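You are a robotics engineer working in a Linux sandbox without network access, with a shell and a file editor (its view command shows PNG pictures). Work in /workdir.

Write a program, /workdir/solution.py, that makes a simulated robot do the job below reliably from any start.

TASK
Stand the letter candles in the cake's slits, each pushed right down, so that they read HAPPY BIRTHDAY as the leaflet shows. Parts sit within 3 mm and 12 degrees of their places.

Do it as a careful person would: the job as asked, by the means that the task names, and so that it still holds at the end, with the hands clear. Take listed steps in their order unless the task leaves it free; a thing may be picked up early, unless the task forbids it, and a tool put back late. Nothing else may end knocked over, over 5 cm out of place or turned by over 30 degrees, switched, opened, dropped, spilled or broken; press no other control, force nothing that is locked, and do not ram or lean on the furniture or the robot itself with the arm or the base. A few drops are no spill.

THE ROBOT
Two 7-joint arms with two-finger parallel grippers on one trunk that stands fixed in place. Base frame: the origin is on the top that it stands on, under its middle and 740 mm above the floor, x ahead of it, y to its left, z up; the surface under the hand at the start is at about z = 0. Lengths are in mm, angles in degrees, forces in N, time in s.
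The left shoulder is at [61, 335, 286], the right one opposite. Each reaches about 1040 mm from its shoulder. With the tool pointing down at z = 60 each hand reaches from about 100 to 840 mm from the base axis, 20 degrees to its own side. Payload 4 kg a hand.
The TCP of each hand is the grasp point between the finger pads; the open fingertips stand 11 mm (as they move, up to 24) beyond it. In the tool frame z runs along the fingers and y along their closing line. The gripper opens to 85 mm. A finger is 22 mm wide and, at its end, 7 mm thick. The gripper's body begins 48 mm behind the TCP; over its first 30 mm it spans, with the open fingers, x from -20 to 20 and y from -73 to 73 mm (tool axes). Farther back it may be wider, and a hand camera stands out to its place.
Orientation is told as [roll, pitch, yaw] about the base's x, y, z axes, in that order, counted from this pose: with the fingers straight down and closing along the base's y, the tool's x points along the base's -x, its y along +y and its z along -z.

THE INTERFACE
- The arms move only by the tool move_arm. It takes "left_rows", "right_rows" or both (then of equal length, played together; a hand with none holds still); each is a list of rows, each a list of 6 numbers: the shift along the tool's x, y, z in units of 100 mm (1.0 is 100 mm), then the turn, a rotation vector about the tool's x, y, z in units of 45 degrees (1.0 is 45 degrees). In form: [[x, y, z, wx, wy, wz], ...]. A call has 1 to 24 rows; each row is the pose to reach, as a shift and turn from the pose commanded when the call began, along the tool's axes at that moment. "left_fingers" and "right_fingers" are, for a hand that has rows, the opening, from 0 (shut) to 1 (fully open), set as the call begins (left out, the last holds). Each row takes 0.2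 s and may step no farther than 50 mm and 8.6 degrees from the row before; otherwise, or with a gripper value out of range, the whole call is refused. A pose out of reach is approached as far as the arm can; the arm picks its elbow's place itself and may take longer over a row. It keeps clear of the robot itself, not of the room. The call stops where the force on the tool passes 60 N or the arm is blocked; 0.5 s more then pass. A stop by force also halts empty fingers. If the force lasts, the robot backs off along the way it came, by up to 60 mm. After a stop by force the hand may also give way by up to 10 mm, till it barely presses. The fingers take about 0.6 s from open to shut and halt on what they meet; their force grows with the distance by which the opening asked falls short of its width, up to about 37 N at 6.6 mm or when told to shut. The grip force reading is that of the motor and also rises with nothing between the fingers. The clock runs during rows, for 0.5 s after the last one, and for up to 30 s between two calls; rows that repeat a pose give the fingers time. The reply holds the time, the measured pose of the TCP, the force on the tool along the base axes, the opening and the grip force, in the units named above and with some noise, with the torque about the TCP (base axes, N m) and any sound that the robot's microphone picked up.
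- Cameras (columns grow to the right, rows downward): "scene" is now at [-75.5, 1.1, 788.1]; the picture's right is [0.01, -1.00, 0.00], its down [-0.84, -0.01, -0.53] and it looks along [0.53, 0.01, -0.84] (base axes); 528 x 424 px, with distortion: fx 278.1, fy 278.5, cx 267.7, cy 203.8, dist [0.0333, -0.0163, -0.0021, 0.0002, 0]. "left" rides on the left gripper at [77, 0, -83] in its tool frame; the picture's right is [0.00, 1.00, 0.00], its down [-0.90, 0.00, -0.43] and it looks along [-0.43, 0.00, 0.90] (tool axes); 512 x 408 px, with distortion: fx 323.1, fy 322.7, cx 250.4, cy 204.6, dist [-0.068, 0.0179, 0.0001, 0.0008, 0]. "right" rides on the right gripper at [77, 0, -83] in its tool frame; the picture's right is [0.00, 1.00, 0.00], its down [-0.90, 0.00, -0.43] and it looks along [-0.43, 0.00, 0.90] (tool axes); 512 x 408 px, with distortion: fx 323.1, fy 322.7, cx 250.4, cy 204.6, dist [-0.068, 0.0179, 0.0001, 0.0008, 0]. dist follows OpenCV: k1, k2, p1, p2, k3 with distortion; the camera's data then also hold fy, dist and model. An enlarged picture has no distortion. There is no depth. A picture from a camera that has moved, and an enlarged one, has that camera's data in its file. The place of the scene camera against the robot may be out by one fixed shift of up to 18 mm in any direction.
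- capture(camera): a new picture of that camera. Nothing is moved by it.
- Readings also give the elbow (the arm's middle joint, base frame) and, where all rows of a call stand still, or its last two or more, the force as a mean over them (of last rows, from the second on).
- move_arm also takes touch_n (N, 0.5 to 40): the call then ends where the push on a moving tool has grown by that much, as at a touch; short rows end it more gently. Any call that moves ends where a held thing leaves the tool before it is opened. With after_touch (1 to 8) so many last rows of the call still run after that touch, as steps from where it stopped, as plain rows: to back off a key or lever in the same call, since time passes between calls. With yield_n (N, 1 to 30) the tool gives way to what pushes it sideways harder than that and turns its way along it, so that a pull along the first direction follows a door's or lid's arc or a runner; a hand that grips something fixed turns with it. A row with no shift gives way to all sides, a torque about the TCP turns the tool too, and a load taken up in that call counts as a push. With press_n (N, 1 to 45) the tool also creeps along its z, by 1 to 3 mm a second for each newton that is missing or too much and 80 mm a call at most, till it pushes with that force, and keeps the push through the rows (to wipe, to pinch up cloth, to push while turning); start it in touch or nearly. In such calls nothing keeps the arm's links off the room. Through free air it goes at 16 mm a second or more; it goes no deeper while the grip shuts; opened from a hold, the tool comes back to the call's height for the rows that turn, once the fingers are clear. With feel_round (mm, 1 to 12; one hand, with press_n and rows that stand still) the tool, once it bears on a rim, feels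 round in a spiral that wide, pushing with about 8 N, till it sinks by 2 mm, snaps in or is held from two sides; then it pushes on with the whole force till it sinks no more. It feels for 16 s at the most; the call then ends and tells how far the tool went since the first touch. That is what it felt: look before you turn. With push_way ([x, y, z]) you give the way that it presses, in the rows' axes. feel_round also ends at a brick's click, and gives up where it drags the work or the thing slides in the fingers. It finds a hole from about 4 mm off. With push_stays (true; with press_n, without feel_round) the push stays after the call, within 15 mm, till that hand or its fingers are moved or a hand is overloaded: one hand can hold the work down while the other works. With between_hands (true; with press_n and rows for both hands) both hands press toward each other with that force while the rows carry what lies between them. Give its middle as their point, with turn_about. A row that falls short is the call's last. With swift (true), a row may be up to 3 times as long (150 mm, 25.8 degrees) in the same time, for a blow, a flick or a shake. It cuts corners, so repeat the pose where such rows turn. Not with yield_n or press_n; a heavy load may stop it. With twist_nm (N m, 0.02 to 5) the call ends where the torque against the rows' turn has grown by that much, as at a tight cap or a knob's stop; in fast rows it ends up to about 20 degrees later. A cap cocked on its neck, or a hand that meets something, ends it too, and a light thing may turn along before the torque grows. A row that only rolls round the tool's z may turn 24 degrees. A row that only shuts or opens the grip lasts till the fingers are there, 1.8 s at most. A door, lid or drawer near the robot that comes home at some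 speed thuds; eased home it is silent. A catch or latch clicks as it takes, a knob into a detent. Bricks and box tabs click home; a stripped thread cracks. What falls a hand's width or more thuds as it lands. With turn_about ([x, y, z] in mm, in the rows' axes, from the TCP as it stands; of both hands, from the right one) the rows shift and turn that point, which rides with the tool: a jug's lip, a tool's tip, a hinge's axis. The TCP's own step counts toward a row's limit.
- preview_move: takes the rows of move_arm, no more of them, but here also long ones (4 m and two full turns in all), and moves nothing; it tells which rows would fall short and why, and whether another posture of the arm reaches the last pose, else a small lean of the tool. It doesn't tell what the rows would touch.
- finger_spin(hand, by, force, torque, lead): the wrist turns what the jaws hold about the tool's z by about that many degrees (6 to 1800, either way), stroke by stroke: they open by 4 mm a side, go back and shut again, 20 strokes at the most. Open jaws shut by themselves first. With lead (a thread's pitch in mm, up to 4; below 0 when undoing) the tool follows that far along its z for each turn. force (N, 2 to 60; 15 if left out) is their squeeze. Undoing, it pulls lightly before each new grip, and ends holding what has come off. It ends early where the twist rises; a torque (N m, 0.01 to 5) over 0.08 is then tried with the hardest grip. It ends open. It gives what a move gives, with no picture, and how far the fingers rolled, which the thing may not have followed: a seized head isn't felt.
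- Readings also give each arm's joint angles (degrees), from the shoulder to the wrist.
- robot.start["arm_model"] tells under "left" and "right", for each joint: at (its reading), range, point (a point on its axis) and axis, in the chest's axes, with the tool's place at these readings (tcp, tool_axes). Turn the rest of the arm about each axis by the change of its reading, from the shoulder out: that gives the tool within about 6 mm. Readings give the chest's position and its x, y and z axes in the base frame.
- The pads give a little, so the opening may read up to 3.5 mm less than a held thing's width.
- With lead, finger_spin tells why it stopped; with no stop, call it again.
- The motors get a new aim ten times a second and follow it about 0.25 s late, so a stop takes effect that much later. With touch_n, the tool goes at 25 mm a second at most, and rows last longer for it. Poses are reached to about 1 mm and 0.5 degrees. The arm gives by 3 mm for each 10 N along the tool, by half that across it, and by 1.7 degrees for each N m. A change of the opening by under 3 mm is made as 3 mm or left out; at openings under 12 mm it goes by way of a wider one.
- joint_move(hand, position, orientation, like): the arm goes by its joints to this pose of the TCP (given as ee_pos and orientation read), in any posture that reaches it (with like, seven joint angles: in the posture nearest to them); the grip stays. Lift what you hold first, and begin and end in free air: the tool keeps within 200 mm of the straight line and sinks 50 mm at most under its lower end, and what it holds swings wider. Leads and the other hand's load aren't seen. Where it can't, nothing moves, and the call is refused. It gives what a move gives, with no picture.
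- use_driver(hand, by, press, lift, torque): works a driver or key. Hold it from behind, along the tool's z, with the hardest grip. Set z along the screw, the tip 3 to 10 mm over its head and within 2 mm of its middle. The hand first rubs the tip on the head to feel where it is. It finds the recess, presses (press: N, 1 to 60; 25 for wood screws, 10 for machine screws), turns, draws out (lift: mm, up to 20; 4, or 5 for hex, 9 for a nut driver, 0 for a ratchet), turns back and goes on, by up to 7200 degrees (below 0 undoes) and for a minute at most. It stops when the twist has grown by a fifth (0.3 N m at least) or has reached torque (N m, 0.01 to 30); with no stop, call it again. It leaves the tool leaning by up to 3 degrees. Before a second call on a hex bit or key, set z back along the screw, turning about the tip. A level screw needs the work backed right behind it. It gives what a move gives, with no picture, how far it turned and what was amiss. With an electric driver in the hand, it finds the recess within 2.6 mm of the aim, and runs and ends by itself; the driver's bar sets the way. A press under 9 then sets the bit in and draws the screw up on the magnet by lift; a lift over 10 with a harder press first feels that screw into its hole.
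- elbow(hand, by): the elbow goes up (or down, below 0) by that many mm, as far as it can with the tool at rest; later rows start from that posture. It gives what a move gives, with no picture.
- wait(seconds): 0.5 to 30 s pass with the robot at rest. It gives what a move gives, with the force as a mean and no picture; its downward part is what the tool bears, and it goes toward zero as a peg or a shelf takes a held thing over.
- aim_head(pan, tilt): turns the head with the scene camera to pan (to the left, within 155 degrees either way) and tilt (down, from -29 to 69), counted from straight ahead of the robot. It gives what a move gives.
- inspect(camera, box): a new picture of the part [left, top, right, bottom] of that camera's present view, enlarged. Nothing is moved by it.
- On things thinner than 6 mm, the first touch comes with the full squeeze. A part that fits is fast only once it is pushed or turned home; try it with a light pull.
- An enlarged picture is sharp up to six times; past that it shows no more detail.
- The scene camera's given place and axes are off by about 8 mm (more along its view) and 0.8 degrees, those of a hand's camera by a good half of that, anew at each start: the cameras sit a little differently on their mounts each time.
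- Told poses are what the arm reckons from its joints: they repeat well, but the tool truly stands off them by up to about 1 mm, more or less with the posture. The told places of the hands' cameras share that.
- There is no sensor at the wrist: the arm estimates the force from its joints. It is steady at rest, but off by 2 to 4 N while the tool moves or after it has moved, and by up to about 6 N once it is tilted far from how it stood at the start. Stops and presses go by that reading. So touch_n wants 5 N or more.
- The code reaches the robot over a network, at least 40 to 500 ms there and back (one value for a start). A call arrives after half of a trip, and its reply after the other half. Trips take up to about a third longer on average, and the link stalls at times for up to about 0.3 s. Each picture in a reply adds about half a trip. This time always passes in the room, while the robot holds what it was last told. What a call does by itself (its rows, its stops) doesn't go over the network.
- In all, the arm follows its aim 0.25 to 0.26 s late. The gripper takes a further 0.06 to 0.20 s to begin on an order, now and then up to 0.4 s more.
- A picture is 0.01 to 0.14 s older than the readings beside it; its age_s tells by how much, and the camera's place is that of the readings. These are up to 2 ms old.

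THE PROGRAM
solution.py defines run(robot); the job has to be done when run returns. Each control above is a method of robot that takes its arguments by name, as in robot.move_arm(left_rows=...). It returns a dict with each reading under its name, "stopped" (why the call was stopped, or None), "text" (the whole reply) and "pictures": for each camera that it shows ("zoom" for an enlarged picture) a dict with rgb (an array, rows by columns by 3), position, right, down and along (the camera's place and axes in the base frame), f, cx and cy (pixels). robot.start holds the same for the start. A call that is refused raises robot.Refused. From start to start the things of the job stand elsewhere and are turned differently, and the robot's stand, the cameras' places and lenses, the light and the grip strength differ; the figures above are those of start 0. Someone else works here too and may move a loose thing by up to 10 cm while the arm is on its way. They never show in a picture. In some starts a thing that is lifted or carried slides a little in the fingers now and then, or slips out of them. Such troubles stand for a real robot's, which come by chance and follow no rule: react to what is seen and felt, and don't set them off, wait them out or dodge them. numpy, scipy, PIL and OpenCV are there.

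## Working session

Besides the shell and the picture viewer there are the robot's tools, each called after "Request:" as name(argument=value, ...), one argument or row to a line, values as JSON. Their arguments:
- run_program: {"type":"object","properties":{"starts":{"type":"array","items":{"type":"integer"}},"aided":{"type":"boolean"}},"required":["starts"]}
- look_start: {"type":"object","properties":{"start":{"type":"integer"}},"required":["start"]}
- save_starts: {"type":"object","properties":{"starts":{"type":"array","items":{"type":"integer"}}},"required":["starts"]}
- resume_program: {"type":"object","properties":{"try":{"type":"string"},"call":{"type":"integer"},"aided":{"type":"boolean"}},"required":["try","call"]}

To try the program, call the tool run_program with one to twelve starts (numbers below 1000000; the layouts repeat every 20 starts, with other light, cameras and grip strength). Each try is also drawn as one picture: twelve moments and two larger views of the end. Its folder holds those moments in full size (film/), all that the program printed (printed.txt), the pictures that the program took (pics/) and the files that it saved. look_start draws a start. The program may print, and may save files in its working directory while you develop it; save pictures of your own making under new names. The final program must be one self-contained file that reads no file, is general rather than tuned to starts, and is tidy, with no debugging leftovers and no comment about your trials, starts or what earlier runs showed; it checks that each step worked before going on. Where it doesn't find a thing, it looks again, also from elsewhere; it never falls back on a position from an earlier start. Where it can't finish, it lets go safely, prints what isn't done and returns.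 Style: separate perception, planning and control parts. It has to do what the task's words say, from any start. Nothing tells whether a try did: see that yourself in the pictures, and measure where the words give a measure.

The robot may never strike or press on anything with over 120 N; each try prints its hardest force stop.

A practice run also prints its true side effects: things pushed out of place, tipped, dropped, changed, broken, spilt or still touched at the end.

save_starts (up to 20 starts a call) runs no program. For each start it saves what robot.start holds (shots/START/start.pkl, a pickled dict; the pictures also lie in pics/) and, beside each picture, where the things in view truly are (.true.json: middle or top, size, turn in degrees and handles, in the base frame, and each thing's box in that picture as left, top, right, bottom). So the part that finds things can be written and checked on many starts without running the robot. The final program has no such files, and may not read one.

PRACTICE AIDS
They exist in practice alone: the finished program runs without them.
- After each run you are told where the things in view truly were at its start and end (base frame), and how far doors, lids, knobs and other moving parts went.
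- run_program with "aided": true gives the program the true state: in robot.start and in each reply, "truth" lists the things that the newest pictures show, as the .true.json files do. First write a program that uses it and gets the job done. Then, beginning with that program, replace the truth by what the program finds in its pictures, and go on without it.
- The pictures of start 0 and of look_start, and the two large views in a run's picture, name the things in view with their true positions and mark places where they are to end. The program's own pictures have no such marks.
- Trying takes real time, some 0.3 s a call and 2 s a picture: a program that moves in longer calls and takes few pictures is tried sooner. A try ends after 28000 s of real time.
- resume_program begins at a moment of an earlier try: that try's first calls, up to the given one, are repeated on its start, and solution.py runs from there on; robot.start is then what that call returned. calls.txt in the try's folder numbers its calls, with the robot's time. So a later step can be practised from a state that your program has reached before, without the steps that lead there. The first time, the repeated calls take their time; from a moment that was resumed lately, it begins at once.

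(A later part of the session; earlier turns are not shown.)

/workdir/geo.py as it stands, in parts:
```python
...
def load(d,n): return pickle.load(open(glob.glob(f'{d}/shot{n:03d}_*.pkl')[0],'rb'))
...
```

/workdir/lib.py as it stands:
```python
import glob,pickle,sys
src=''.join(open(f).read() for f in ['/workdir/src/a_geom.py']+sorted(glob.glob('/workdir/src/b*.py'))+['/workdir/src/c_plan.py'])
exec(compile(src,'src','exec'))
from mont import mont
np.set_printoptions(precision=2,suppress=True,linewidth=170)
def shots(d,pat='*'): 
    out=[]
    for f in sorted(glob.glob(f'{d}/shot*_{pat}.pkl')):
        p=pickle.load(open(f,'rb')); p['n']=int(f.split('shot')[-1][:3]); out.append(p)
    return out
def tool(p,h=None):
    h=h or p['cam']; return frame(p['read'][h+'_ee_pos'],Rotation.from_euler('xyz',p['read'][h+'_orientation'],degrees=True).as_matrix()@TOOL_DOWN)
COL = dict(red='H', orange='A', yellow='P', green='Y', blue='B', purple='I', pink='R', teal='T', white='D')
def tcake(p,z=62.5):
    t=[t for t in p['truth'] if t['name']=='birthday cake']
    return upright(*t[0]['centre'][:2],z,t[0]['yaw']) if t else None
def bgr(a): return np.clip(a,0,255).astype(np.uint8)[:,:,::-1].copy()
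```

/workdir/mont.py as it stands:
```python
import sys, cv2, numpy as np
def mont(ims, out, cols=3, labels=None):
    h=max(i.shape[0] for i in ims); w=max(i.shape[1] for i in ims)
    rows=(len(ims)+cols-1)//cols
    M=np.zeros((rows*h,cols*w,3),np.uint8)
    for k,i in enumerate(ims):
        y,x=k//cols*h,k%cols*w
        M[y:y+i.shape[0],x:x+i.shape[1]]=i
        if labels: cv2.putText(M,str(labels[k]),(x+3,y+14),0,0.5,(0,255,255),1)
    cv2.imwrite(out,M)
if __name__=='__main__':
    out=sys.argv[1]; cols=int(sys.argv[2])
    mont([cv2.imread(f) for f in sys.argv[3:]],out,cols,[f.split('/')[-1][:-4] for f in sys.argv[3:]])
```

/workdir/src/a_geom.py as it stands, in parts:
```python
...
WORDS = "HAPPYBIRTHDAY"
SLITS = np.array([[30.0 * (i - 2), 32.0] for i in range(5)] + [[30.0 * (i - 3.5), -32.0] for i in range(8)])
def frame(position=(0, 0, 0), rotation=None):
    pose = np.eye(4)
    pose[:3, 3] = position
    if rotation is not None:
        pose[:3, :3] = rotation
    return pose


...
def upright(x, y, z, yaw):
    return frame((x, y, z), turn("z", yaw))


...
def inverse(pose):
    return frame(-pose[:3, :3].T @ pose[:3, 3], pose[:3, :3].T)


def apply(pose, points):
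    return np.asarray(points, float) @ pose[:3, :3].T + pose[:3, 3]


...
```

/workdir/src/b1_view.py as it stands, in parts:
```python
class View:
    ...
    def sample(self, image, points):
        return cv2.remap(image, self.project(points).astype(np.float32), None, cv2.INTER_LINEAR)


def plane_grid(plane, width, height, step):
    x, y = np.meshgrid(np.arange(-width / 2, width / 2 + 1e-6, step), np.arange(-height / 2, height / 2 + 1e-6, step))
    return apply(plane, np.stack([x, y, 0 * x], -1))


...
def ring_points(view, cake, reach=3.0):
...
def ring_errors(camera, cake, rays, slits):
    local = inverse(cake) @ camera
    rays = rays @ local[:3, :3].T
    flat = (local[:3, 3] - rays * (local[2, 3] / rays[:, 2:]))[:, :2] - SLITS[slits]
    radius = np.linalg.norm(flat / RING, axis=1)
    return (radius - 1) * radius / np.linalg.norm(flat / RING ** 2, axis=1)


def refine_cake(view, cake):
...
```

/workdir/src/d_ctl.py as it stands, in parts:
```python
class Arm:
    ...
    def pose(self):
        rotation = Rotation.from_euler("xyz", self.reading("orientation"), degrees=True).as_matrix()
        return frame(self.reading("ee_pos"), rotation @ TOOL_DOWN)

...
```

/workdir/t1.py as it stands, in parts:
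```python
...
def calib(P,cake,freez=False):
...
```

Request:
run_program(
  starts=[28,29,30,31,32,33,34,36],
  aided=true,
)

```text
start 28: the program ran to its end; ended at 409 s after 283 calls; force stops 0; side effects: none; picture: runs/009_start28/film.png
truly, at the start (base frame, mm): birthday cake middle [256.0, -73.0, 34.0], turned -73.0 degrees; red letter candle middle [288.0, 293.0, 34.0], turned -90.0 degrees; yellow letter candle middle [288.0, 249.0, 34.0], turned -90.0 degrees; pink letter candle middle [288.0, 205.0, 34.0], turned -90.0 degrees; green letter candle middle [288.0, 161.0, 34.0], turned -90.0 degrees; red letter candle middle [208.0, 293.0, 34.0], turned -90.0 degrees; blue letter candle middle [208.0, 249.0, 34.0], turned -90.0 degrees; orange letter candle middle [208.0, 205.0, 34.0], turned -90.0 degrees; yellow letter candle middle [265.0, -319.0, 34.0], turned -87.0 degrees; white letter candle middle [268.0, -364.0, 34.0], turned -87.0 degrees; purple letter candle middle [270.0, -407.0, 34.0], turned -87.0 degrees; orange letter candle middle [273.0, -451.0, 34.0], turned -87.0 degrees; teal letter candle middle [185.0, -324.0, 34.0], turned -87.0 degrees; green letter candle middle [188.0, -368.0, 34.0], turned -87.0 degrees; candle leaflet middle [517.0, 145.0, 133.0], turned -91.0 degrees; icing leaflet middle [537.0, -303.0, 133.0], turned -90.0 degrees
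truly, at the end (base frame, mm): birthday cake middle [256.0, -74.0, 34.0], turned -73.0 degrees; red letter candle middle [269.0, -7.0, 70.0], turned -73.0 degrees; yellow letter candle middle [286.0, -64.0, 70.0], turned -73.0 degrees; pink letter candle middle [213.0, -40.0, 70.0], turned -73.0 degrees; green letter candle middle [304.0, -122.0, 70.0], turned -73.0 degrees; red letter candle middle [230.0, -98.0, 70.0], turned -73.0 degrees; blue letter candle middle [194.0, 17.0, 70.0], turned -73.0 degrees; orange letter candle middle [247.0, -155.0, 70.0], turned -73.0 degrees; yellow letter candle middle [295.0, -93.0, 70.0], turned -73.0 degrees; white letter candle middle [239.0, -126.0, 70.0], turned -73.0 degrees; purple letter candle middle [204.0, -12.0, 70.0], turned -73.0 degrees; orange letter candle middle [278.0, -36.0, 70.0], turned -73.0 degrees; teal letter candle middle [221.0, -69.0, 70.0], turned -73.0 degrees; green letter candle middle [256.0, -184.0, 70.0], turned -73.0 degrees; teal t-shirt middle [329.0, -705.0, 35.0], its own corners (two of the hem, then the upper outer ends) [[410.0, -710.0, 2.0], [334.0, -728.0, 1.0], [313.0, -607.0, 1.0], [390.0, -778.0, 3.0]], the middle of its top edge [237.0, -653.0, 2.0], 17% lying open; red tea towel middle [267.0, 446.0, 23.0], its own corners [[150.0, 516.0, 35.0], [175.0, 364.0, 53.0], [369.0, 374.0, 39.0], [386.0, 511.0, 16.0]], 21% lying open
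EVENT slide 178 [-4.4  1.1 27. ] [-5.5  0.3 28.7] 1
EVENT slide 237 [-2.6  1.2 27.6] [-2.1 -0.3 26.5] 0
EVENT 277 move stopped in row 8 (right hand): the force on the tool changed by as much as was asked; the commanded pose now lies on the row's line, as far along as the tool got ["stopped in row 8 (right hand): the force on the tool changed by as much as was asked; the commanded pose now lies on the row's line, as far along as the tool got"]

start 29: the program ran to its end; ended at 390 s after 285 calls; force stops 0; side effects: none; picture: runs/009_start29/film.png
truly, at the start (base frame, mm): birthday cake middle [366.0, -72.0, 34.0], turned -90.0 degrees; red letter candle middle [325.0, 286.0, 34.0], turned -97.0 degrees; yellow letter candle middle [320.0, 242.0, 34.0], turned -97.0 degrees; pink letter candle middle [314.0, 198.0, 34.0], turned -97.0 degrees; green letter candle middle [308.0, 155.0, 34.0], turned -97.0 degrees; red letter candle middle [246.0, 296.0, 34.0], turned -97.0 degrees; blue letter candle middle [240.0, 252.0, 34.0], turned -97.0 degrees; orange letter candle middle [235.0, 209.0, 34.0], turned -97.0 degrees; yellow letter candle middle [352.0, -311.0, 34.0], turned -105.0 degrees; white letter candle middle [341.0, -354.0, 34.0], turned -105.0 degrees; purple letter candle middle [329.0, -396.0, 34.0], turned -105.0 degrees; orange letter candle middle [318.0, -439.0, 34.0], turned -105.0 degrees; teal letter candle middle [275.0, -290.0, 34.0], turned -105.0 degrees; green letter candle middle [263.0, -333.0, 34.0], turned -105.0 degrees; icing leaflet middle [587.0, -303.0, 133.0], turned -90.0 degrees; candle leaflet middle [587.0, 157.0, 133.0], turned -90.0 degrees
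truly, at the end (base frame, mm): birthday cake middle [366.0, -72.0, 34.0], turned -90.0 degrees; red letter candle middle [397.0, -12.0, 70.0], turned -90.0 degrees; yellow letter candle middle [398.0, -102.0, 70.0], turned -89.0 degrees; pink letter candle middle [333.0, -27.0, 70.0], turned -90.0 degrees; green letter candle middle [398.0, -132.0, 70.0], turned -90.0 degrees; red letter candle middle [334.0, -87.0, 70.0], turned -90.0 degrees; blue letter candle middle [333.0, 33.0, 70.0], turned -90.0 degrees; orange letter candle middle [334.0, -147.0, 70.0], turned -89.0 degrees; yellow letter candle middle [398.0, -72.0, 70.0], turned -90.0 degrees; white letter candle middle [334.0, -117.0, 70.0], turned -90.0 degrees; purple letter candle middle [334.0, 3.0, 70.0], turned -90.0 degrees; orange letter candle middle [397.0, -42.0, 70.0], turned -90.0 degrees; teal letter candle middle [334.0, -57.0, 70.0], turned -90.0 degrees; green letter candle middle [334.0, -177.0, 70.0], turned -90.0 degrees; teal t-shirt middle [379.0, -705.0, 35.0], its own corners (two of the hem, then the upper outer ends) [[460.0, -710.0, 2.0], [384.0, -728.0, 1.0], [363.0, -607.0, 1.0], [440.0, -778.0, 3.0]], the middle of its top edge [287.0, -653.0, 2.0], 17% lying open; red tea towel middle [317.0, 446.0, 23.0], its own corners [[200.0, 516.0, 35.0], [225.0, 364.0, 53.0], [419.0, 374.0, 39.0], [436.0, 511.0, 16.0]], 21% lying open

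start 30: the program ran to its end; ended at 478 s after 286 calls; force stops 0; side effects: none; picture: runs/009_start30/film.png
truly, at the start (base frame, mm): birthday cake middle [220.0, -79.0, 34.0], turned -82.0 degrees; red letter candle middle [276.0, 280.0, 34.0], turned -92.0 degrees; yellow letter candle middle [275.0, 237.0, 34.0], turned -92.0 degrees; pink letter candle middle [274.0, 192.0, 34.0], turned -92.0 degrees; green letter candle middle [273.0, 148.0, 34.0], turned -92.0 degrees; red letter candle middle [196.0, 282.0, 34.0], turned -92.0 degrees; blue letter candle middle [195.0, 238.0, 34.0], turned -92.0 degrees; orange letter candle middle [194.0, 194.0, 34.0], turned -92.0 degrees; yellow letter candle middle [283.0, -322.0, 34.0], turned -97.0 degrees; white letter candle middle [278.0, -366.0, 34.0], turned -97.0 degrees; purple letter candle middle [273.0, -409.0, 34.0], turned -97.0 degrees; orange letter candle middle [267.0, -453.0, 34.0], turned -97.0 degrees; teal letter candle middle [204.0, -312.0, 34.0], turned -97.0 degrees; green letter candle middle [199.0, -356.0, 34.0], turned -97.0 degrees; icing leaflet middle [537.0, -303.0, 133.0], turned -90.0 degrees; candle leaflet middle [517.0, 182.0, 133.0], turned -88.0 degrees
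truly, at the end (base frame, mm): birthday cake middle [220.0, -79.0, 34.0], turned -82.0 degrees; red letter candle middle [243.0, -15.0, 70.0], turned -82.0 degrees; yellow letter candle middle [251.0, -74.0, 70.0], turned -82.0 degrees; pink letter candle middle [182.0, -39.0, 70.0], turned -82.0 degrees; green letter candle middle [260.0, -134.0, 70.0], turned -82.0 degrees; red letter candle middle [190.0, -98.0, 70.0], turned -82.0 degrees; blue letter candle middle [174.0, 21.0, 70.0], turned -82.0 degrees; orange letter candle middle [199.0, -157.0, 70.0], turned -82.0 degrees; yellow letter candle middle [255.0, -104.0, 70.0], turned -82.0 degrees; white letter candle middle [194.0, -128.0, 70.0], turned -82.0 degrees; purple letter candle middle [178.0, -9.0, 70.0], turned -82.0 degrees; orange letter candle middle [247.0, -45.0, 70.0], turned -82.0 degrees; teal letter candle middle [186.0, -69.0, 70.0], turned -82.0 degrees; green letter candle middle [203.0, -187.0, 70.0], turned -82.0 degrees; teal t-shirt middle [329.0, -705.0, 35.0], its own corners (two of the hem, then the upper outer ends) [[410.0, -709.0, 2.0], [334.0, -728.0, 1.0], [313.0, -607.0, 1.0], [390.0, -778.0, 3.0]], the middle of its top edge [237.0, -652.0, 2.0], 17% lying open; red tea towel middle [267.0, 446.0, 23.0], its own corners [[150.0, 516.0, 35.0], [175.0, 364.0, 53.0], [369.0, 374.0, 39.0], [386.0, 511.0, 16.0]], 21% lying open
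EVENT 166 move stopped in row 8 (right hand): the force on the tool changed by as much as was asked; the commanded pose now lies on the row's line, as far along as the tool got ["stopped in row 8 (right hand): the force on the tool changed by as much as was asked; the commanded pose now lies on the row's line, as far along as the tool got"]

start 31: the program ran to its end; ended at 425 s after 289 calls; force stops 0; side effects: none; picture: runs/009_start31/film.png
truly, at the start (base frame, mm): birthday cake middle [338.0, -116.0, 34.0], turned -92.0 degrees; red letter candle middle [338.0, 243.0, 34.0], turned -90.0 degrees; yellow letter candle middle [338.0, 199.0, 34.0], turned -90.0 degrees; pink letter candle middle [338.0, 155.0, 34.0], turned -90.0 degrees; green letter candle middle [338.0, 111.0, 34.0], turned -90.0 degrees; red letter candle middle [258.0, 243.0, 34.0], turned -90.0 degrees; blue letter candle middle [258.0, 199.0, 34.0], turned -90.0 degrees; orange letter candle middle [258.0, 155.0, 34.0], turned -90.0 degrees; yellow letter candle middle [325.0, -396.0, 34.0], turned -94.0 degrees; white letter candle middle [322.0, -441.0, 34.0], turned -94.0 degrees; purple letter candle middle [319.0, -484.0, 34.0], turned -94.0 degrees; orange letter candle middle [316.0, -528.0, 34.0], turned -94.0 degrees; teal letter candle middle [245.0, -391.0, 34.0], turned -94.0 degrees; green letter candle middle [242.0, -435.0, 34.0], turned -94.0 degrees; icing leaflet middle [587.0, -353.0, 133.0], turned -90.0 degrees; candle leaflet middle [576.0, 160.0, 133.0], turned -88.0 degrees
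truly, at the end (base frame, mm): birthday cake middle [338.0, -116.0, 34.0], turned -92.0 degrees; red letter candle middle [372.0, -57.0, 70.0], turned -92.0 degrees; yellow letter candle middle [370.0, -117.0, 70.0], turned -92.0 degrees; pink letter candle middle [308.0, -70.0, 70.0], turned -92.0 degrees; green letter candle middle [368.0, -177.0, 70.0], turned -92.0 degrees; red letter candle middle [305.0, -130.0, 70.0], turned -92.0 degrees; blue letter candle middle [310.0, -10.0, 70.0], turned -92.0 degrees; orange letter candle middle [371.0, -87.0, 70.0], turned -92.0 degrees; yellow letter candle middle [369.0, -147.0, 70.0], turned -92.0 degrees; white letter candle middle [305.0, -160.0, 70.0], turned -92.0 degrees; purple letter candle middle [309.0, -40.0, 70.0], turned -92.0 degrees; orange letter candle middle [304.0, -190.0, 70.0], turned -93.0 degrees; teal letter candle middle [306.0, -100.0, 70.0], turned -92.0 degrees; green letter candle middle [303.0, -220.0, 70.0], turned -92.0 degrees; walnut candle block middle [280.0, -459.0, 14.0], turned -94.0 degrees; teal t-shirt middle [380.0, -755.0, 35.0], its own corners (two of the hem, then the upper outer ends) [[460.0, -759.0, 2.0], [384.0, -778.0, 1.0], [363.0, -656.0, 1.0], [440.0, -828.0, 3.0]], the middle of its top edge [287.0, -702.0, 2.0], 17% lying open

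start 32: the program ran to its end; ended at 420 s after 302 calls; force stops 0; side effects: none; picture: runs/009_start32/film.png
truly, at the start (base frame, mm): birthday cake middle [335.0, -27.0, 34.0], turned -102.0 degrees; red letter candle middle [336.0, 360.0, 34.0], turned -87.0 degrees; yellow letter candle middle [338.0, 317.0, 34.0], turned -87.0 degrees; pink letter candle middle [341.0, 272.0, 34.0], turned -87.0 degrees; green letter candle middle [344.0, 229.0, 34.0], turned -87.0 degrees; red letter candle middle [256.0, 356.0, 34.0], turned -87.0 degrees; blue letter candle middle [259.0, 312.0, 34.0], turned -87.0 degrees; orange letter candle middle [261.0, 268.0, 34.0], turned -87.0 degrees; yellow letter candle middle [310.0, -276.0, 34.0], turned -74.0 degrees; white letter candle middle [322.0, -318.0, 34.0], turned -74.0 degrees; purple letter candle middle [334.0, -361.0, 34.0], turned -74.0 degrees; orange letter candle middle [346.0, -403.0, 34.0], turned -74.0 degrees; teal letter candle middle [233.0, -298.0, 34.0], turned -74.0 degrees; green letter candle middle [245.0, -340.0, 34.0], turned -74.0 degrees; icing leaflet middle [587.0, -253.0, 133.0], turned -90.0 degrees; candle leaflet middle [587.0, 207.0, 133.0], turned -90.0 degrees
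truly, at the end (base frame, mm): birthday cake middle [335.0, -27.0, 34.0], turned -102.0 degrees; red letter candle middle [378.0, 26.0, 70.0], turned -102.0 degrees; yellow letter candle middle [366.0, -33.0, 70.0], turned -102.0 degrees; pink letter candle middle [312.0, 24.0, 70.0], turned -102.0 degrees; green letter candle middle [354.0, -92.0, 70.0], turned -102.0 degrees; red letter candle middle [300.0, -35.0, 70.0], turned -102.0 degrees; blue letter candle middle [324.0, 82.0, 70.0], turned -102.0 degrees; orange letter candle middle [288.0, -94.0, 70.0], turned -101.0 degrees; yellow letter candle middle [360.0, -63.0, 70.0], turned -102.0 degrees; white letter candle middle [294.0, -65.0, 70.0], turned -102.0 degrees; purple letter candle middle [319.0, 53.0, 70.0], turned -102.0 degrees; orange letter candle middle [372.0, -4.0, 70.0], turned -102.0 degrees; teal letter candle middle [306.0, -6.0, 70.0], turned -102.0 degrees; green letter candle middle [282.0, -123.0, 70.0], turned -102.0 degrees; teal t-shirt middle [379.0, -655.0, 35.0], its own corners (two of the hem, then the upper outer ends) [[460.0, -659.0, 2.0], [384.0, -678.0, 1.0], [363.0, -556.0, 1.0], [440.0, -728.0, 3.0]], the middle of its top edge [287.0, -602.0, 2.0], 17% lying open; red tea towel middle [317.0, 496.0, 23.0], its own corners [[200.0, 566.0, 35.0], [225.0, 414.0, 53.0], [419.0, 424.0, 39.0], [436.0, 561.0, 16.0]], 21% lying open

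start 33: the program ran to its end; ended at 570 s after 297 calls; force stops 0; side effects: none; picture: runs/009_start33/film.png
truly, at the start (base frame, mm): birthday cake middle [296.0, 13.0, 34.0], turned -91.0 degrees; red letter candle middle [281.0, 393.0, 34.0], turned -84.0 degrees; yellow letter candle middle [286.0, 350.0, 34.0], turned -84.0 degrees; pink letter candle middle [291.0, 305.0, 34.0], turned -84.0 degrees; green letter candle middle [296.0, 262.0, 34.0], turned -84.0 degrees; red letter candle middle [202.0, 384.0, 34.0], turned -84.0 degrees; blue letter candle middle [207.0, 341.0, 34.0], turned -84.0 degrees; orange letter candle middle [211.0, 297.0, 34.0], turned -84.0 degrees; yellow letter candle middle [256.0, -219.0, 34.0], turned -86.0 degrees; white letter candle middle [259.0, -263.0, 34.0], turned -86.0 degrees; purple letter candle middle [262.0, -307.0, 34.0], turned -86.0 degrees; orange letter candle middle [266.0, -351.0, 34.0], turned -86.0 degrees; teal letter candle middle [176.0, -225.0, 34.0], turned -86.0 degrees; green letter candle middle [179.0, -269.0, 34.0], turned -86.0 degrees; icing leaflet middle [537.0, -203.0, 133.0], turned -90.0 degrees; candle leaflet middle [529.0, 248.0, 133.0], turned -89.0 degrees
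truly, at the end (base frame, mm): birthday cake middle [296.0, 13.0, 34.0], turned -91.0 degrees; red letter candle middle [329.0, 72.0, 70.0], turned -91.0 degrees; yellow letter candle middle [328.0, -17.0, 70.0], turned -91.0 degrees; pink letter candle middle [264.0, 58.0, 70.0], turned -91.0 degrees; green letter candle middle [327.0, -48.0, 70.0], turned -91.0 degrees; red letter candle middle [264.0, -2.0, 70.0], turned -91.0 degrees; blue letter candle middle [265.0, 118.0, 70.0], turned -91.0 degrees; orange letter candle middle [263.0, -61.0, 70.0], turned -91.0 degrees; yellow letter candle middle [328.0, 13.0, 70.0], turned -91.0 degrees; white letter candle middle [263.0, -32.0, 70.0], turned -91.0 degrees; purple letter candle middle [265.0, 88.0, 70.0], turned -91.0 degrees; orange letter candle middle [328.0, 43.0, 70.0], turned -91.0 degrees; teal letter candle middle [264.0, 29.0, 70.0], turned -91.0 degrees; green letter candle middle [262.0, -91.0, 70.0], turned -91.0 degrees; teal t-shirt middle [329.0, -605.0, 35.0], its own corners (two of the hem, then the upper outer ends) [[410.0, -610.0, 2.0], [334.0, -628.0, 1.0], [313.0, -507.0, 1.0], [390.0, -678.0, 3.0]], the middle of its top edge [237.0, -553.0, 2.0], 17% lying open; red tea towel middle [267.0, 546.0, 23.0], its own corners [[150.0, 616.0, 35.0], [175.0, 464.0, 53.0], [369.0, 474.0, 39.0], [386.0, 611.0, 16.0]], 21% lying open
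EVENT 251 move stopped in row 6 (left hand): the force on the tool changed by as much as was asked; the commanded pose now lies on the row's line, as far along as the tool got ["stopped in row 6 (left hand): the force on the tool changed by as much as was asked; the commanded pose now lies on the row's line, as far along as the tool got"]

start 34: the program ran to its end; ended at 568 s after 291 calls; force stops 0; side effects: none; picture: runs/009_start34/film.png
truly, at the start (base frame, mm): birthday cake middle [309.0, -90.0, 34.0], turned 20.0 degrees; red letter candle middle [365.0, 278.0, 34.0], turned -87.0 degrees; yellow letter candle middle [367.0, 234.0, 34.0], turned -87.0 degrees; pink letter candle middle [369.0, 190.0, 34.0], turned -87.0 degrees; green letter candle middle [372.0, 146.0, 34.0], turned -87.0 degrees; red letter candle middle [285.0, 274.0, 34.0], turned -87.0 degrees; blue letter candle middle [287.0, 230.0, 34.0], turned -87.0 degrees; orange letter candle middle [290.0, 186.0, 34.0], turned -87.0 degrees; yellow letter candle middle [367.0, -322.0, 34.0], turned -94.0 degrees; white letter candle middle [364.0, -366.0, 34.0], turned -94.0 degrees; purple letter candle middle [361.0, -410.0, 34.0], turned -94.0 degrees; orange letter candle middle [359.0, -454.0, 34.0], turned -94.0 degrees; teal letter candle middle [288.0, -317.0, 34.0], turned -94.0 degrees; green letter candle middle [285.0, -360.0, 34.0], turned -94.0 degrees; candle leaflet middle [624.0, 209.0, 133.0], turned -89.0 degrees; beech candle block middle [328.0, 210.0, 14.0], turned -87.0 degrees
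truly, at the end (base frame, mm): birthday cake middle [309.0, -90.0, 34.0], turned 20.0 degrees; red letter candle middle [242.0, -80.0, 70.0], turned 20.0 degrees; yellow letter candle middle [298.0, -60.0, 70.0], turned 20.0 degrees; pink letter candle middle [278.0, -135.0, 70.0], turned 20.0 degrees; green letter candle middle [354.0, -39.0, 70.0], turned 20.0 degrees; red letter candle middle [334.0, -115.0, 70.0], turned 20.0 degrees; blue letter candle middle [221.0, -156.0, 70.0], turned 20.0 degrees; orange letter candle middle [270.0, -70.0, 70.0], turned 20.0 degrees; yellow letter candle middle [326.0, -50.0, 70.0], turned 20.0 degrees; white letter candle middle [362.0, -105.0, 70.0], turned 20.0 degrees; purple letter candle middle [249.0, -146.0, 70.0], turned 20.0 degrees; orange letter candle middle [390.0, -94.0, 70.0], turned 20.0 degrees; teal letter candle middle [306.0, -125.0, 70.0], turned 20.0 degrees; green letter candle middle [418.0, -84.0, 70.0], turned 20.0 degrees; teal t-shirt middle [429.0, -705.0, 35.0], its own corners (two of the hem, then the upper outer ends) [[510.0, -710.0, 2.0], [434.0, -728.0, 1.0], [413.0, -607.0, 1.0], [490.0, -778.0, 3.0]], the middle of its top edge [337.0, -653.0, 2.0], 17% lying open; red tea towel middle [367.0, 446.0, 23.0], its own corners [[250.0, 516.0, 35.0], [275.0, 364.0, 53.0], [469.0, 374.0, 39.0], [486.0, 511.0, 16.0]], 21% lying open

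start 36: the program ran to its end; ended at 353 s after 292 calls; force stops 0; side effects: none; picture: runs/009_start36/film.png
truly, at the start (base frame, mm): birthday cake middle [393.0, 14.0, 34.0], turned -91.0 degrees; red letter candle middle [370.0, 386.0, 34.0], turned -84.0 degrees; yellow letter candle middle [375.0, 342.0, 34.0], turned -84.0 degrees; pink letter candle middle [380.0, 298.0, 34.0], turned -84.0 degrees; green letter candle middle [385.0, 255.0, 34.0], turned -84.0 degrees; red letter candle middle [291.0, 377.0, 34.0], turned -84.0 degrees; blue letter candle middle [296.0, 333.0, 34.0], turned -84.0 degrees; orange letter candle middle [300.0, 290.0, 34.0], turned -84.0 degrees; yellow letter candle middle [362.0, -205.0, 34.0], turned -73.0 degrees; white letter candle middle [375.0, -247.0, 34.0], turned -73.0 degrees; purple letter candle middle [388.0, -289.0, 34.0], turned -73.0 degrees; orange letter candle middle [401.0, -331.0, 34.0], turned -73.0 degrees; teal letter candle middle [286.0, -228.0, 34.0], turned -73.0 degrees; green letter candle middle [298.0, -271.0, 34.0], turned -73.0 degrees; icing leaflet middle [637.0, -203.0, 133.0], turned -90.0 degrees; walnut candle block middle [343.0, -280.0, 14.0], turned -73.0 degrees
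truly, at the end (base frame, mm): birthday cake middle [393.0, 14.0, 34.0], turned -91.0 degrees; red letter candle middle [426.0, 73.0, 70.0], turned -91.0 degrees; yellow letter candle middle [425.0, 14.0, 70.0], turned -91.0 degrees; pink letter candle middle [362.0, 59.0, 70.0], turned -91.0 degrees; green letter candle middle [424.0, -47.0, 70.0], turned -91.0 degrees; red letter candle middle [361.0, 0.0, 70.0], turned -91.0 degrees; blue letter candle middle [363.0, 120.0, 70.0], turned -91.0 degrees; orange letter candle middle [425.0, 43.0, 70.0], turned -91.0 degrees; yellow letter candle middle [424.0, -16.0, 70.0], turned -91.0 degrees; white letter candle middle [360.0, -30.0, 70.0], turned -91.0 degrees; purple letter candle middle [362.0, 90.0, 70.0], turned -91.0 degrees; orange letter candle middle [360.0, -60.0, 70.0], turned -91.0 degrees; teal letter candle middle [361.0, 30.0, 70.0], turned -91.0 degrees; green letter candle middle [359.0, -90.0, 70.0], turned -91.0 degrees; red tea towel middle [367.0, 546.0, 23.0], its own corners [[250.0, 616.0, 35.0], [275.0, 464.0, 53.0], [469.0, 474.0, 39.0], [486.0, 611.0, 16.0]], 21% lying open; blue washing tub middle [368.0, 542.0, 33.0], turned -90.0 degrees
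EVENT slide 279 [-0.2 -0.3 26.3] [ 0.1  0.2 28.8] 0
```

```bash
cd /workdir; cat >> lib.py <<'E'
RUNS=sorted(glob.glob('/workdir/runs/008_*')+glob.glob('/workdir/runs/009_*'),key=lambda d:int(d.split('start')[-1]))
E
python3 - <<'E'
from lib import *
ims=[];lab=[]
for d in RUNS:
    P=shots(d,'block')
    for p in P: ims.append(cv2.resize(bgr(p['rgb'])[40:-60],None,fx=.6,fy=.6,interpolation=cv2.INTER_AREA)); lab.append(d.split('start')[-1])
mont(ims,'my/a.png',5,lab); print(len(ims))
ims=[]
for d in RUNS:
    ims.append(cv2.resize(bgr(shots(d,'zoomfull')[0]['rgb']),None,fx=.75,fy=.75,interpolation=cv2.INTER_AREA))
mont(ims,'my/b.png',4,[d.split('start')[-1] for d in RUNS])
E
```

```text
16
```

View /workdir/my/a.png

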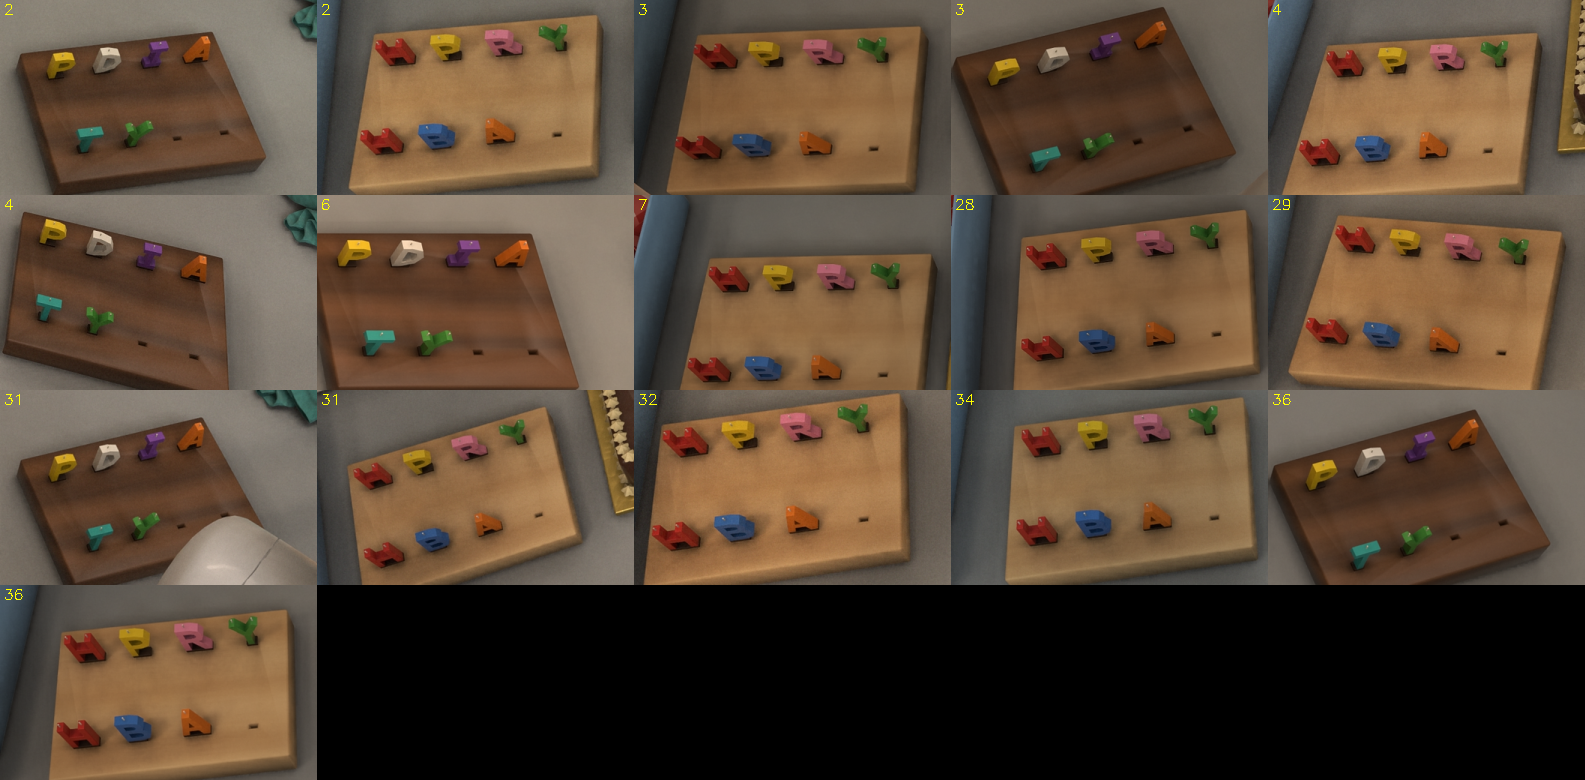

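View /workdir/my/b.png

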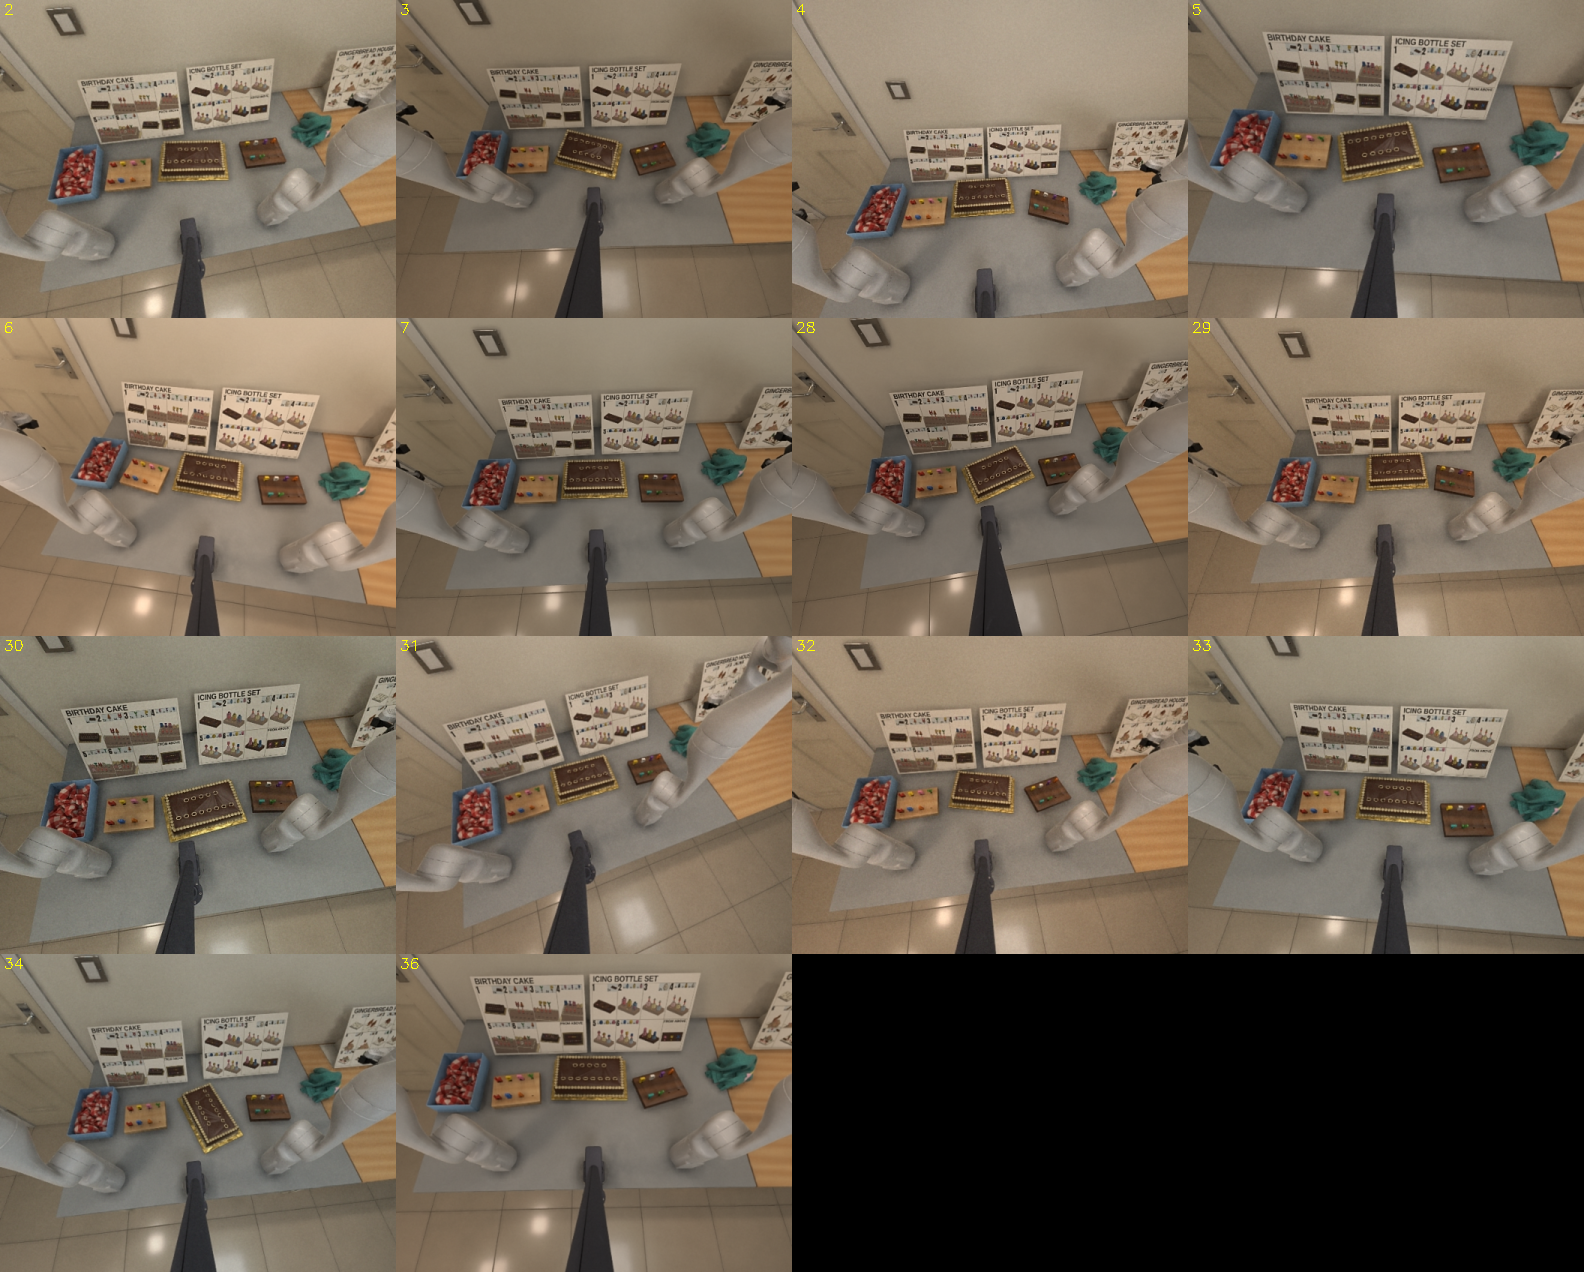

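```bash
cd /workdir; cat > t3.py <<'E'
from t1 import *
M={}
P=[p for p in shots('runs/007_start1','cal')+shots('runs/007_start1','[DE]?') if p['cam']=='right' and p['n']<18]
M['right'],c=calib(P,tcake(P[0]))
P=[p for p in shots('runs/007_start1','[DE]?')+shots('runs/007_start1','face') if p['cam']=='left' and p['n']>50]
M['left'],c=calib(P,tcake(P[0],60.9))
Z={p['n']:p for p in shots('runs/007_start1','facez')}
ims=[];lab=[];S=10
faces={}
for n,k in ((93,0),(93,1),(96,3),(96,4),(99,5),(99,6),(99,7),(102,8),(102,10),(102,9)):
    p=Z[n]; v=View(p,M[p['cam']]); c,_=refine_cake(v,tcake(p,60.9)); rays,sl=ring_points(v,c,2)
    r=least_squares(lambda x: ring_errors(v.pose,c@upright(*x),rays,sl),np.zeros(4),loss='cauchy',f_scale=.3); c=c@upright(*r.x)
    seat=c@frame((*SLITS[k],1.1)); s=np.sign(apply(inverse(seat),v.pose[:3,3])[1])
    x,z=np.meshgrid(np.arange(-15,15,1/S),np.arange(36,-6,-1/S))
    im=bgr(1.5*v.sample(v.rgb,apply(seat,np.stack([x,0*x+4*s,z],-1))))
    for g in range(-15,15,5): cv2.line(im,((g+15)*S,0),((g+15)*S,42*S),(255,255,255) if g==0 else (130,130,130),1)
    for g in range(-5,36,5): cv2.line(im,(0,(36-g)*S),(30*S,(36-g)*S),(255,255,255) if g==0 else (130,130,130),1)
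    ims.append(im); lab.append(WORDS[k]); faces[k]=(p,M[p['cam']],seat)
    print(WORDS[k],apply(inverse(seat),v.pose[:3,3]))
pickle.dump(faces,open('my/faces.pkl','wb'))
mont(ims,'my/a.png',5,lab)
import json
for t in json.load(open('shots/4/pics/000_scene.true.json')):
    if 'letter' in t['name']: print(t['name'],t['size'])
E
python3 t3.py
```

```text
[ 1.29  1.72 -4.67  0.36 -0.17 -0.06  0.04 -0.04  0.21  0.  ] [313.96  20.04  62.5 ] -178.79395565846735 0.05544674294753781 [288, 283, 281, 272, 219]
[-1.96  1.32 -0.25  0.35 -0.46  0.49  0.64  0.26  0.08  0.  ] [313.36  19.73  60.9 ] -178.91709231314294 0.14156212105779276 [132, 102, 103, 107, 157, 153, 141, 143, 147, 123, 95, 50, 143, 138, 162, 162, 162, 162]
H [ 19.42 161.36 137.36]
A [-10.58 161.36 137.36]
P [  4.29 162.03 137.43]
Y [-25.71 162.03 137.43]
B [  28.69 -158.03  136.4 ]
I [  -1.31 -158.03  136.4 ]
R [ -31.31 -158.03  136.4 ]
T [  13.02 -158.11  136.17]
D [ -46.98 -158.11  136.17]
H [ -16.98 -158.11  136.17]Traceback (most recent call last):
  File "/workdir/t3.py", line 24, in <module>
    if 'letter' in t['name']: print(t['name'],t['size'])
                   ~^^^^^^^^
TypeError: string indices must be integers, not 'str'
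```

View /workdir/my/a.png

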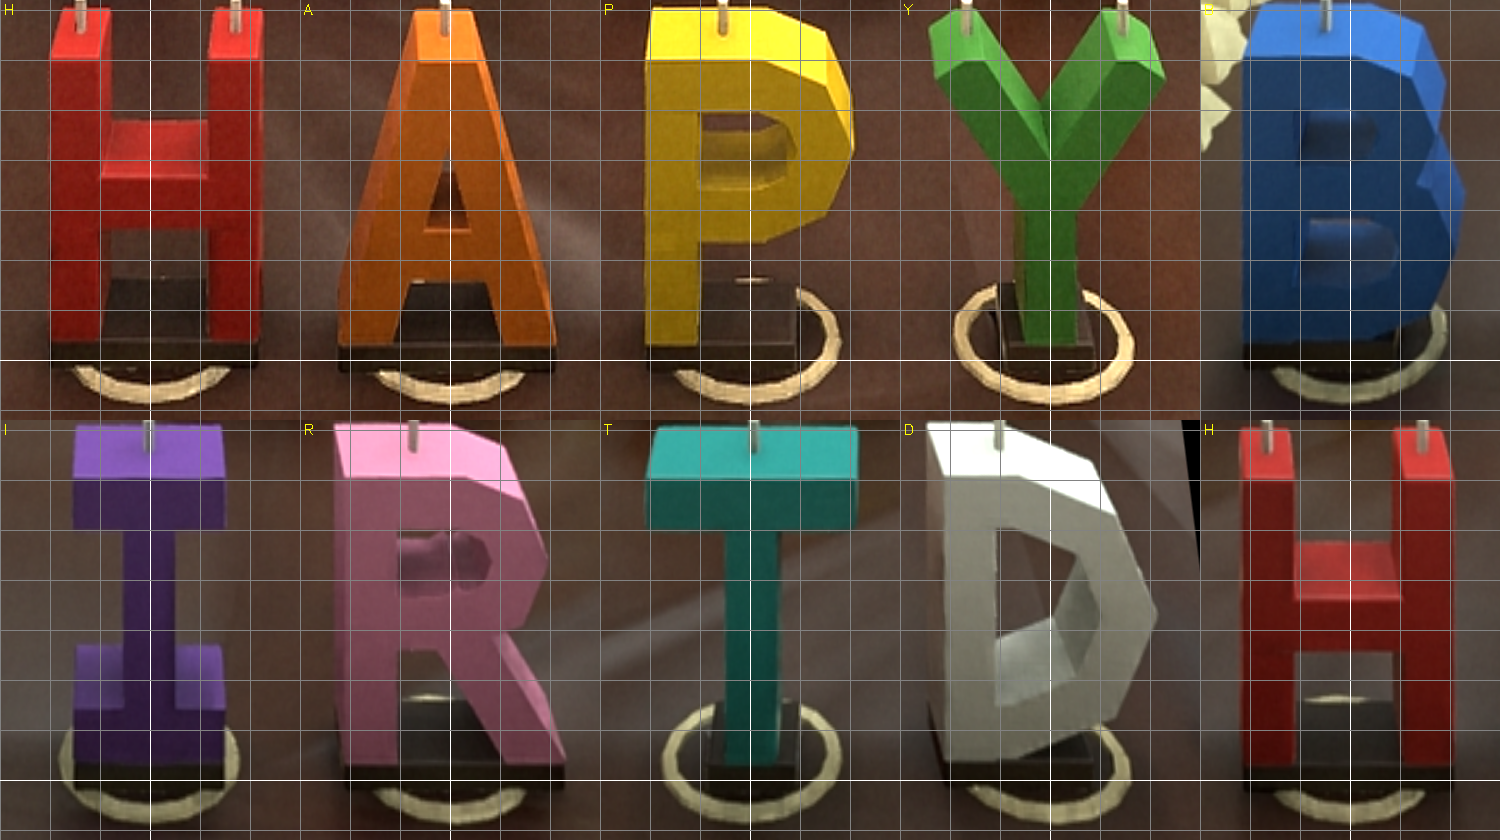

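```bash
cd /workdir; cat > t4.py <<'E'
from t1 import *
ims=[]
for d in RUNS[:3]:
    P=[p for p in shots(d,'cal') if p['cam']=='left']
    M,c=calib(P,tcake(P[0]))
    v=View(P[0],M); im=bgr(v.sample(v.rgb,plane_grid(c,330,210,.5)))
    for x in (-135,135): cv2.line(im,(int((x+165)*2),0),(int((x+165)*2),420),(0,255,0),1)
    for y in (-75,75): cv2.line(im,(0,int((y+105)*2)),(660,int((y+105)*2)),(0,255,0),1)
    ims.append(im)
    p=shots(d,'zoom')[1]; v=View(p); ims.append(bgr(v.sample(v.rgb,plane_grid(c,330,210,.5))))
mont(ims,'my/a.png',2)
E
python3 t4.py
```

```text
[-3.39 -3.    1.79  0.15  0.2   0.48  0.77 -0.13 -0.01  0.  ] [353.75 -64.74  62.5 ] -99.00521656589831 0.06114838112875434 [288, 307, 312, 291]
[ 0.5  -2.63  6.06 -0.19 -0.18 -0.15 -0.79  0.27  0.32  0.  ] [272.51  22.32  62.5 ] 73.3241535219687 0.05110863324086047 [311, 299, 283, 279]
[ 1.36 -1.7   2.14  0.22 -0.04 -0.02  1.06 -0.05  0.33  0.  ] [412.95  -3.06  62.5 ] -89.66661943813132 0.0706020029333164 [299, 306, 312, 312]
```

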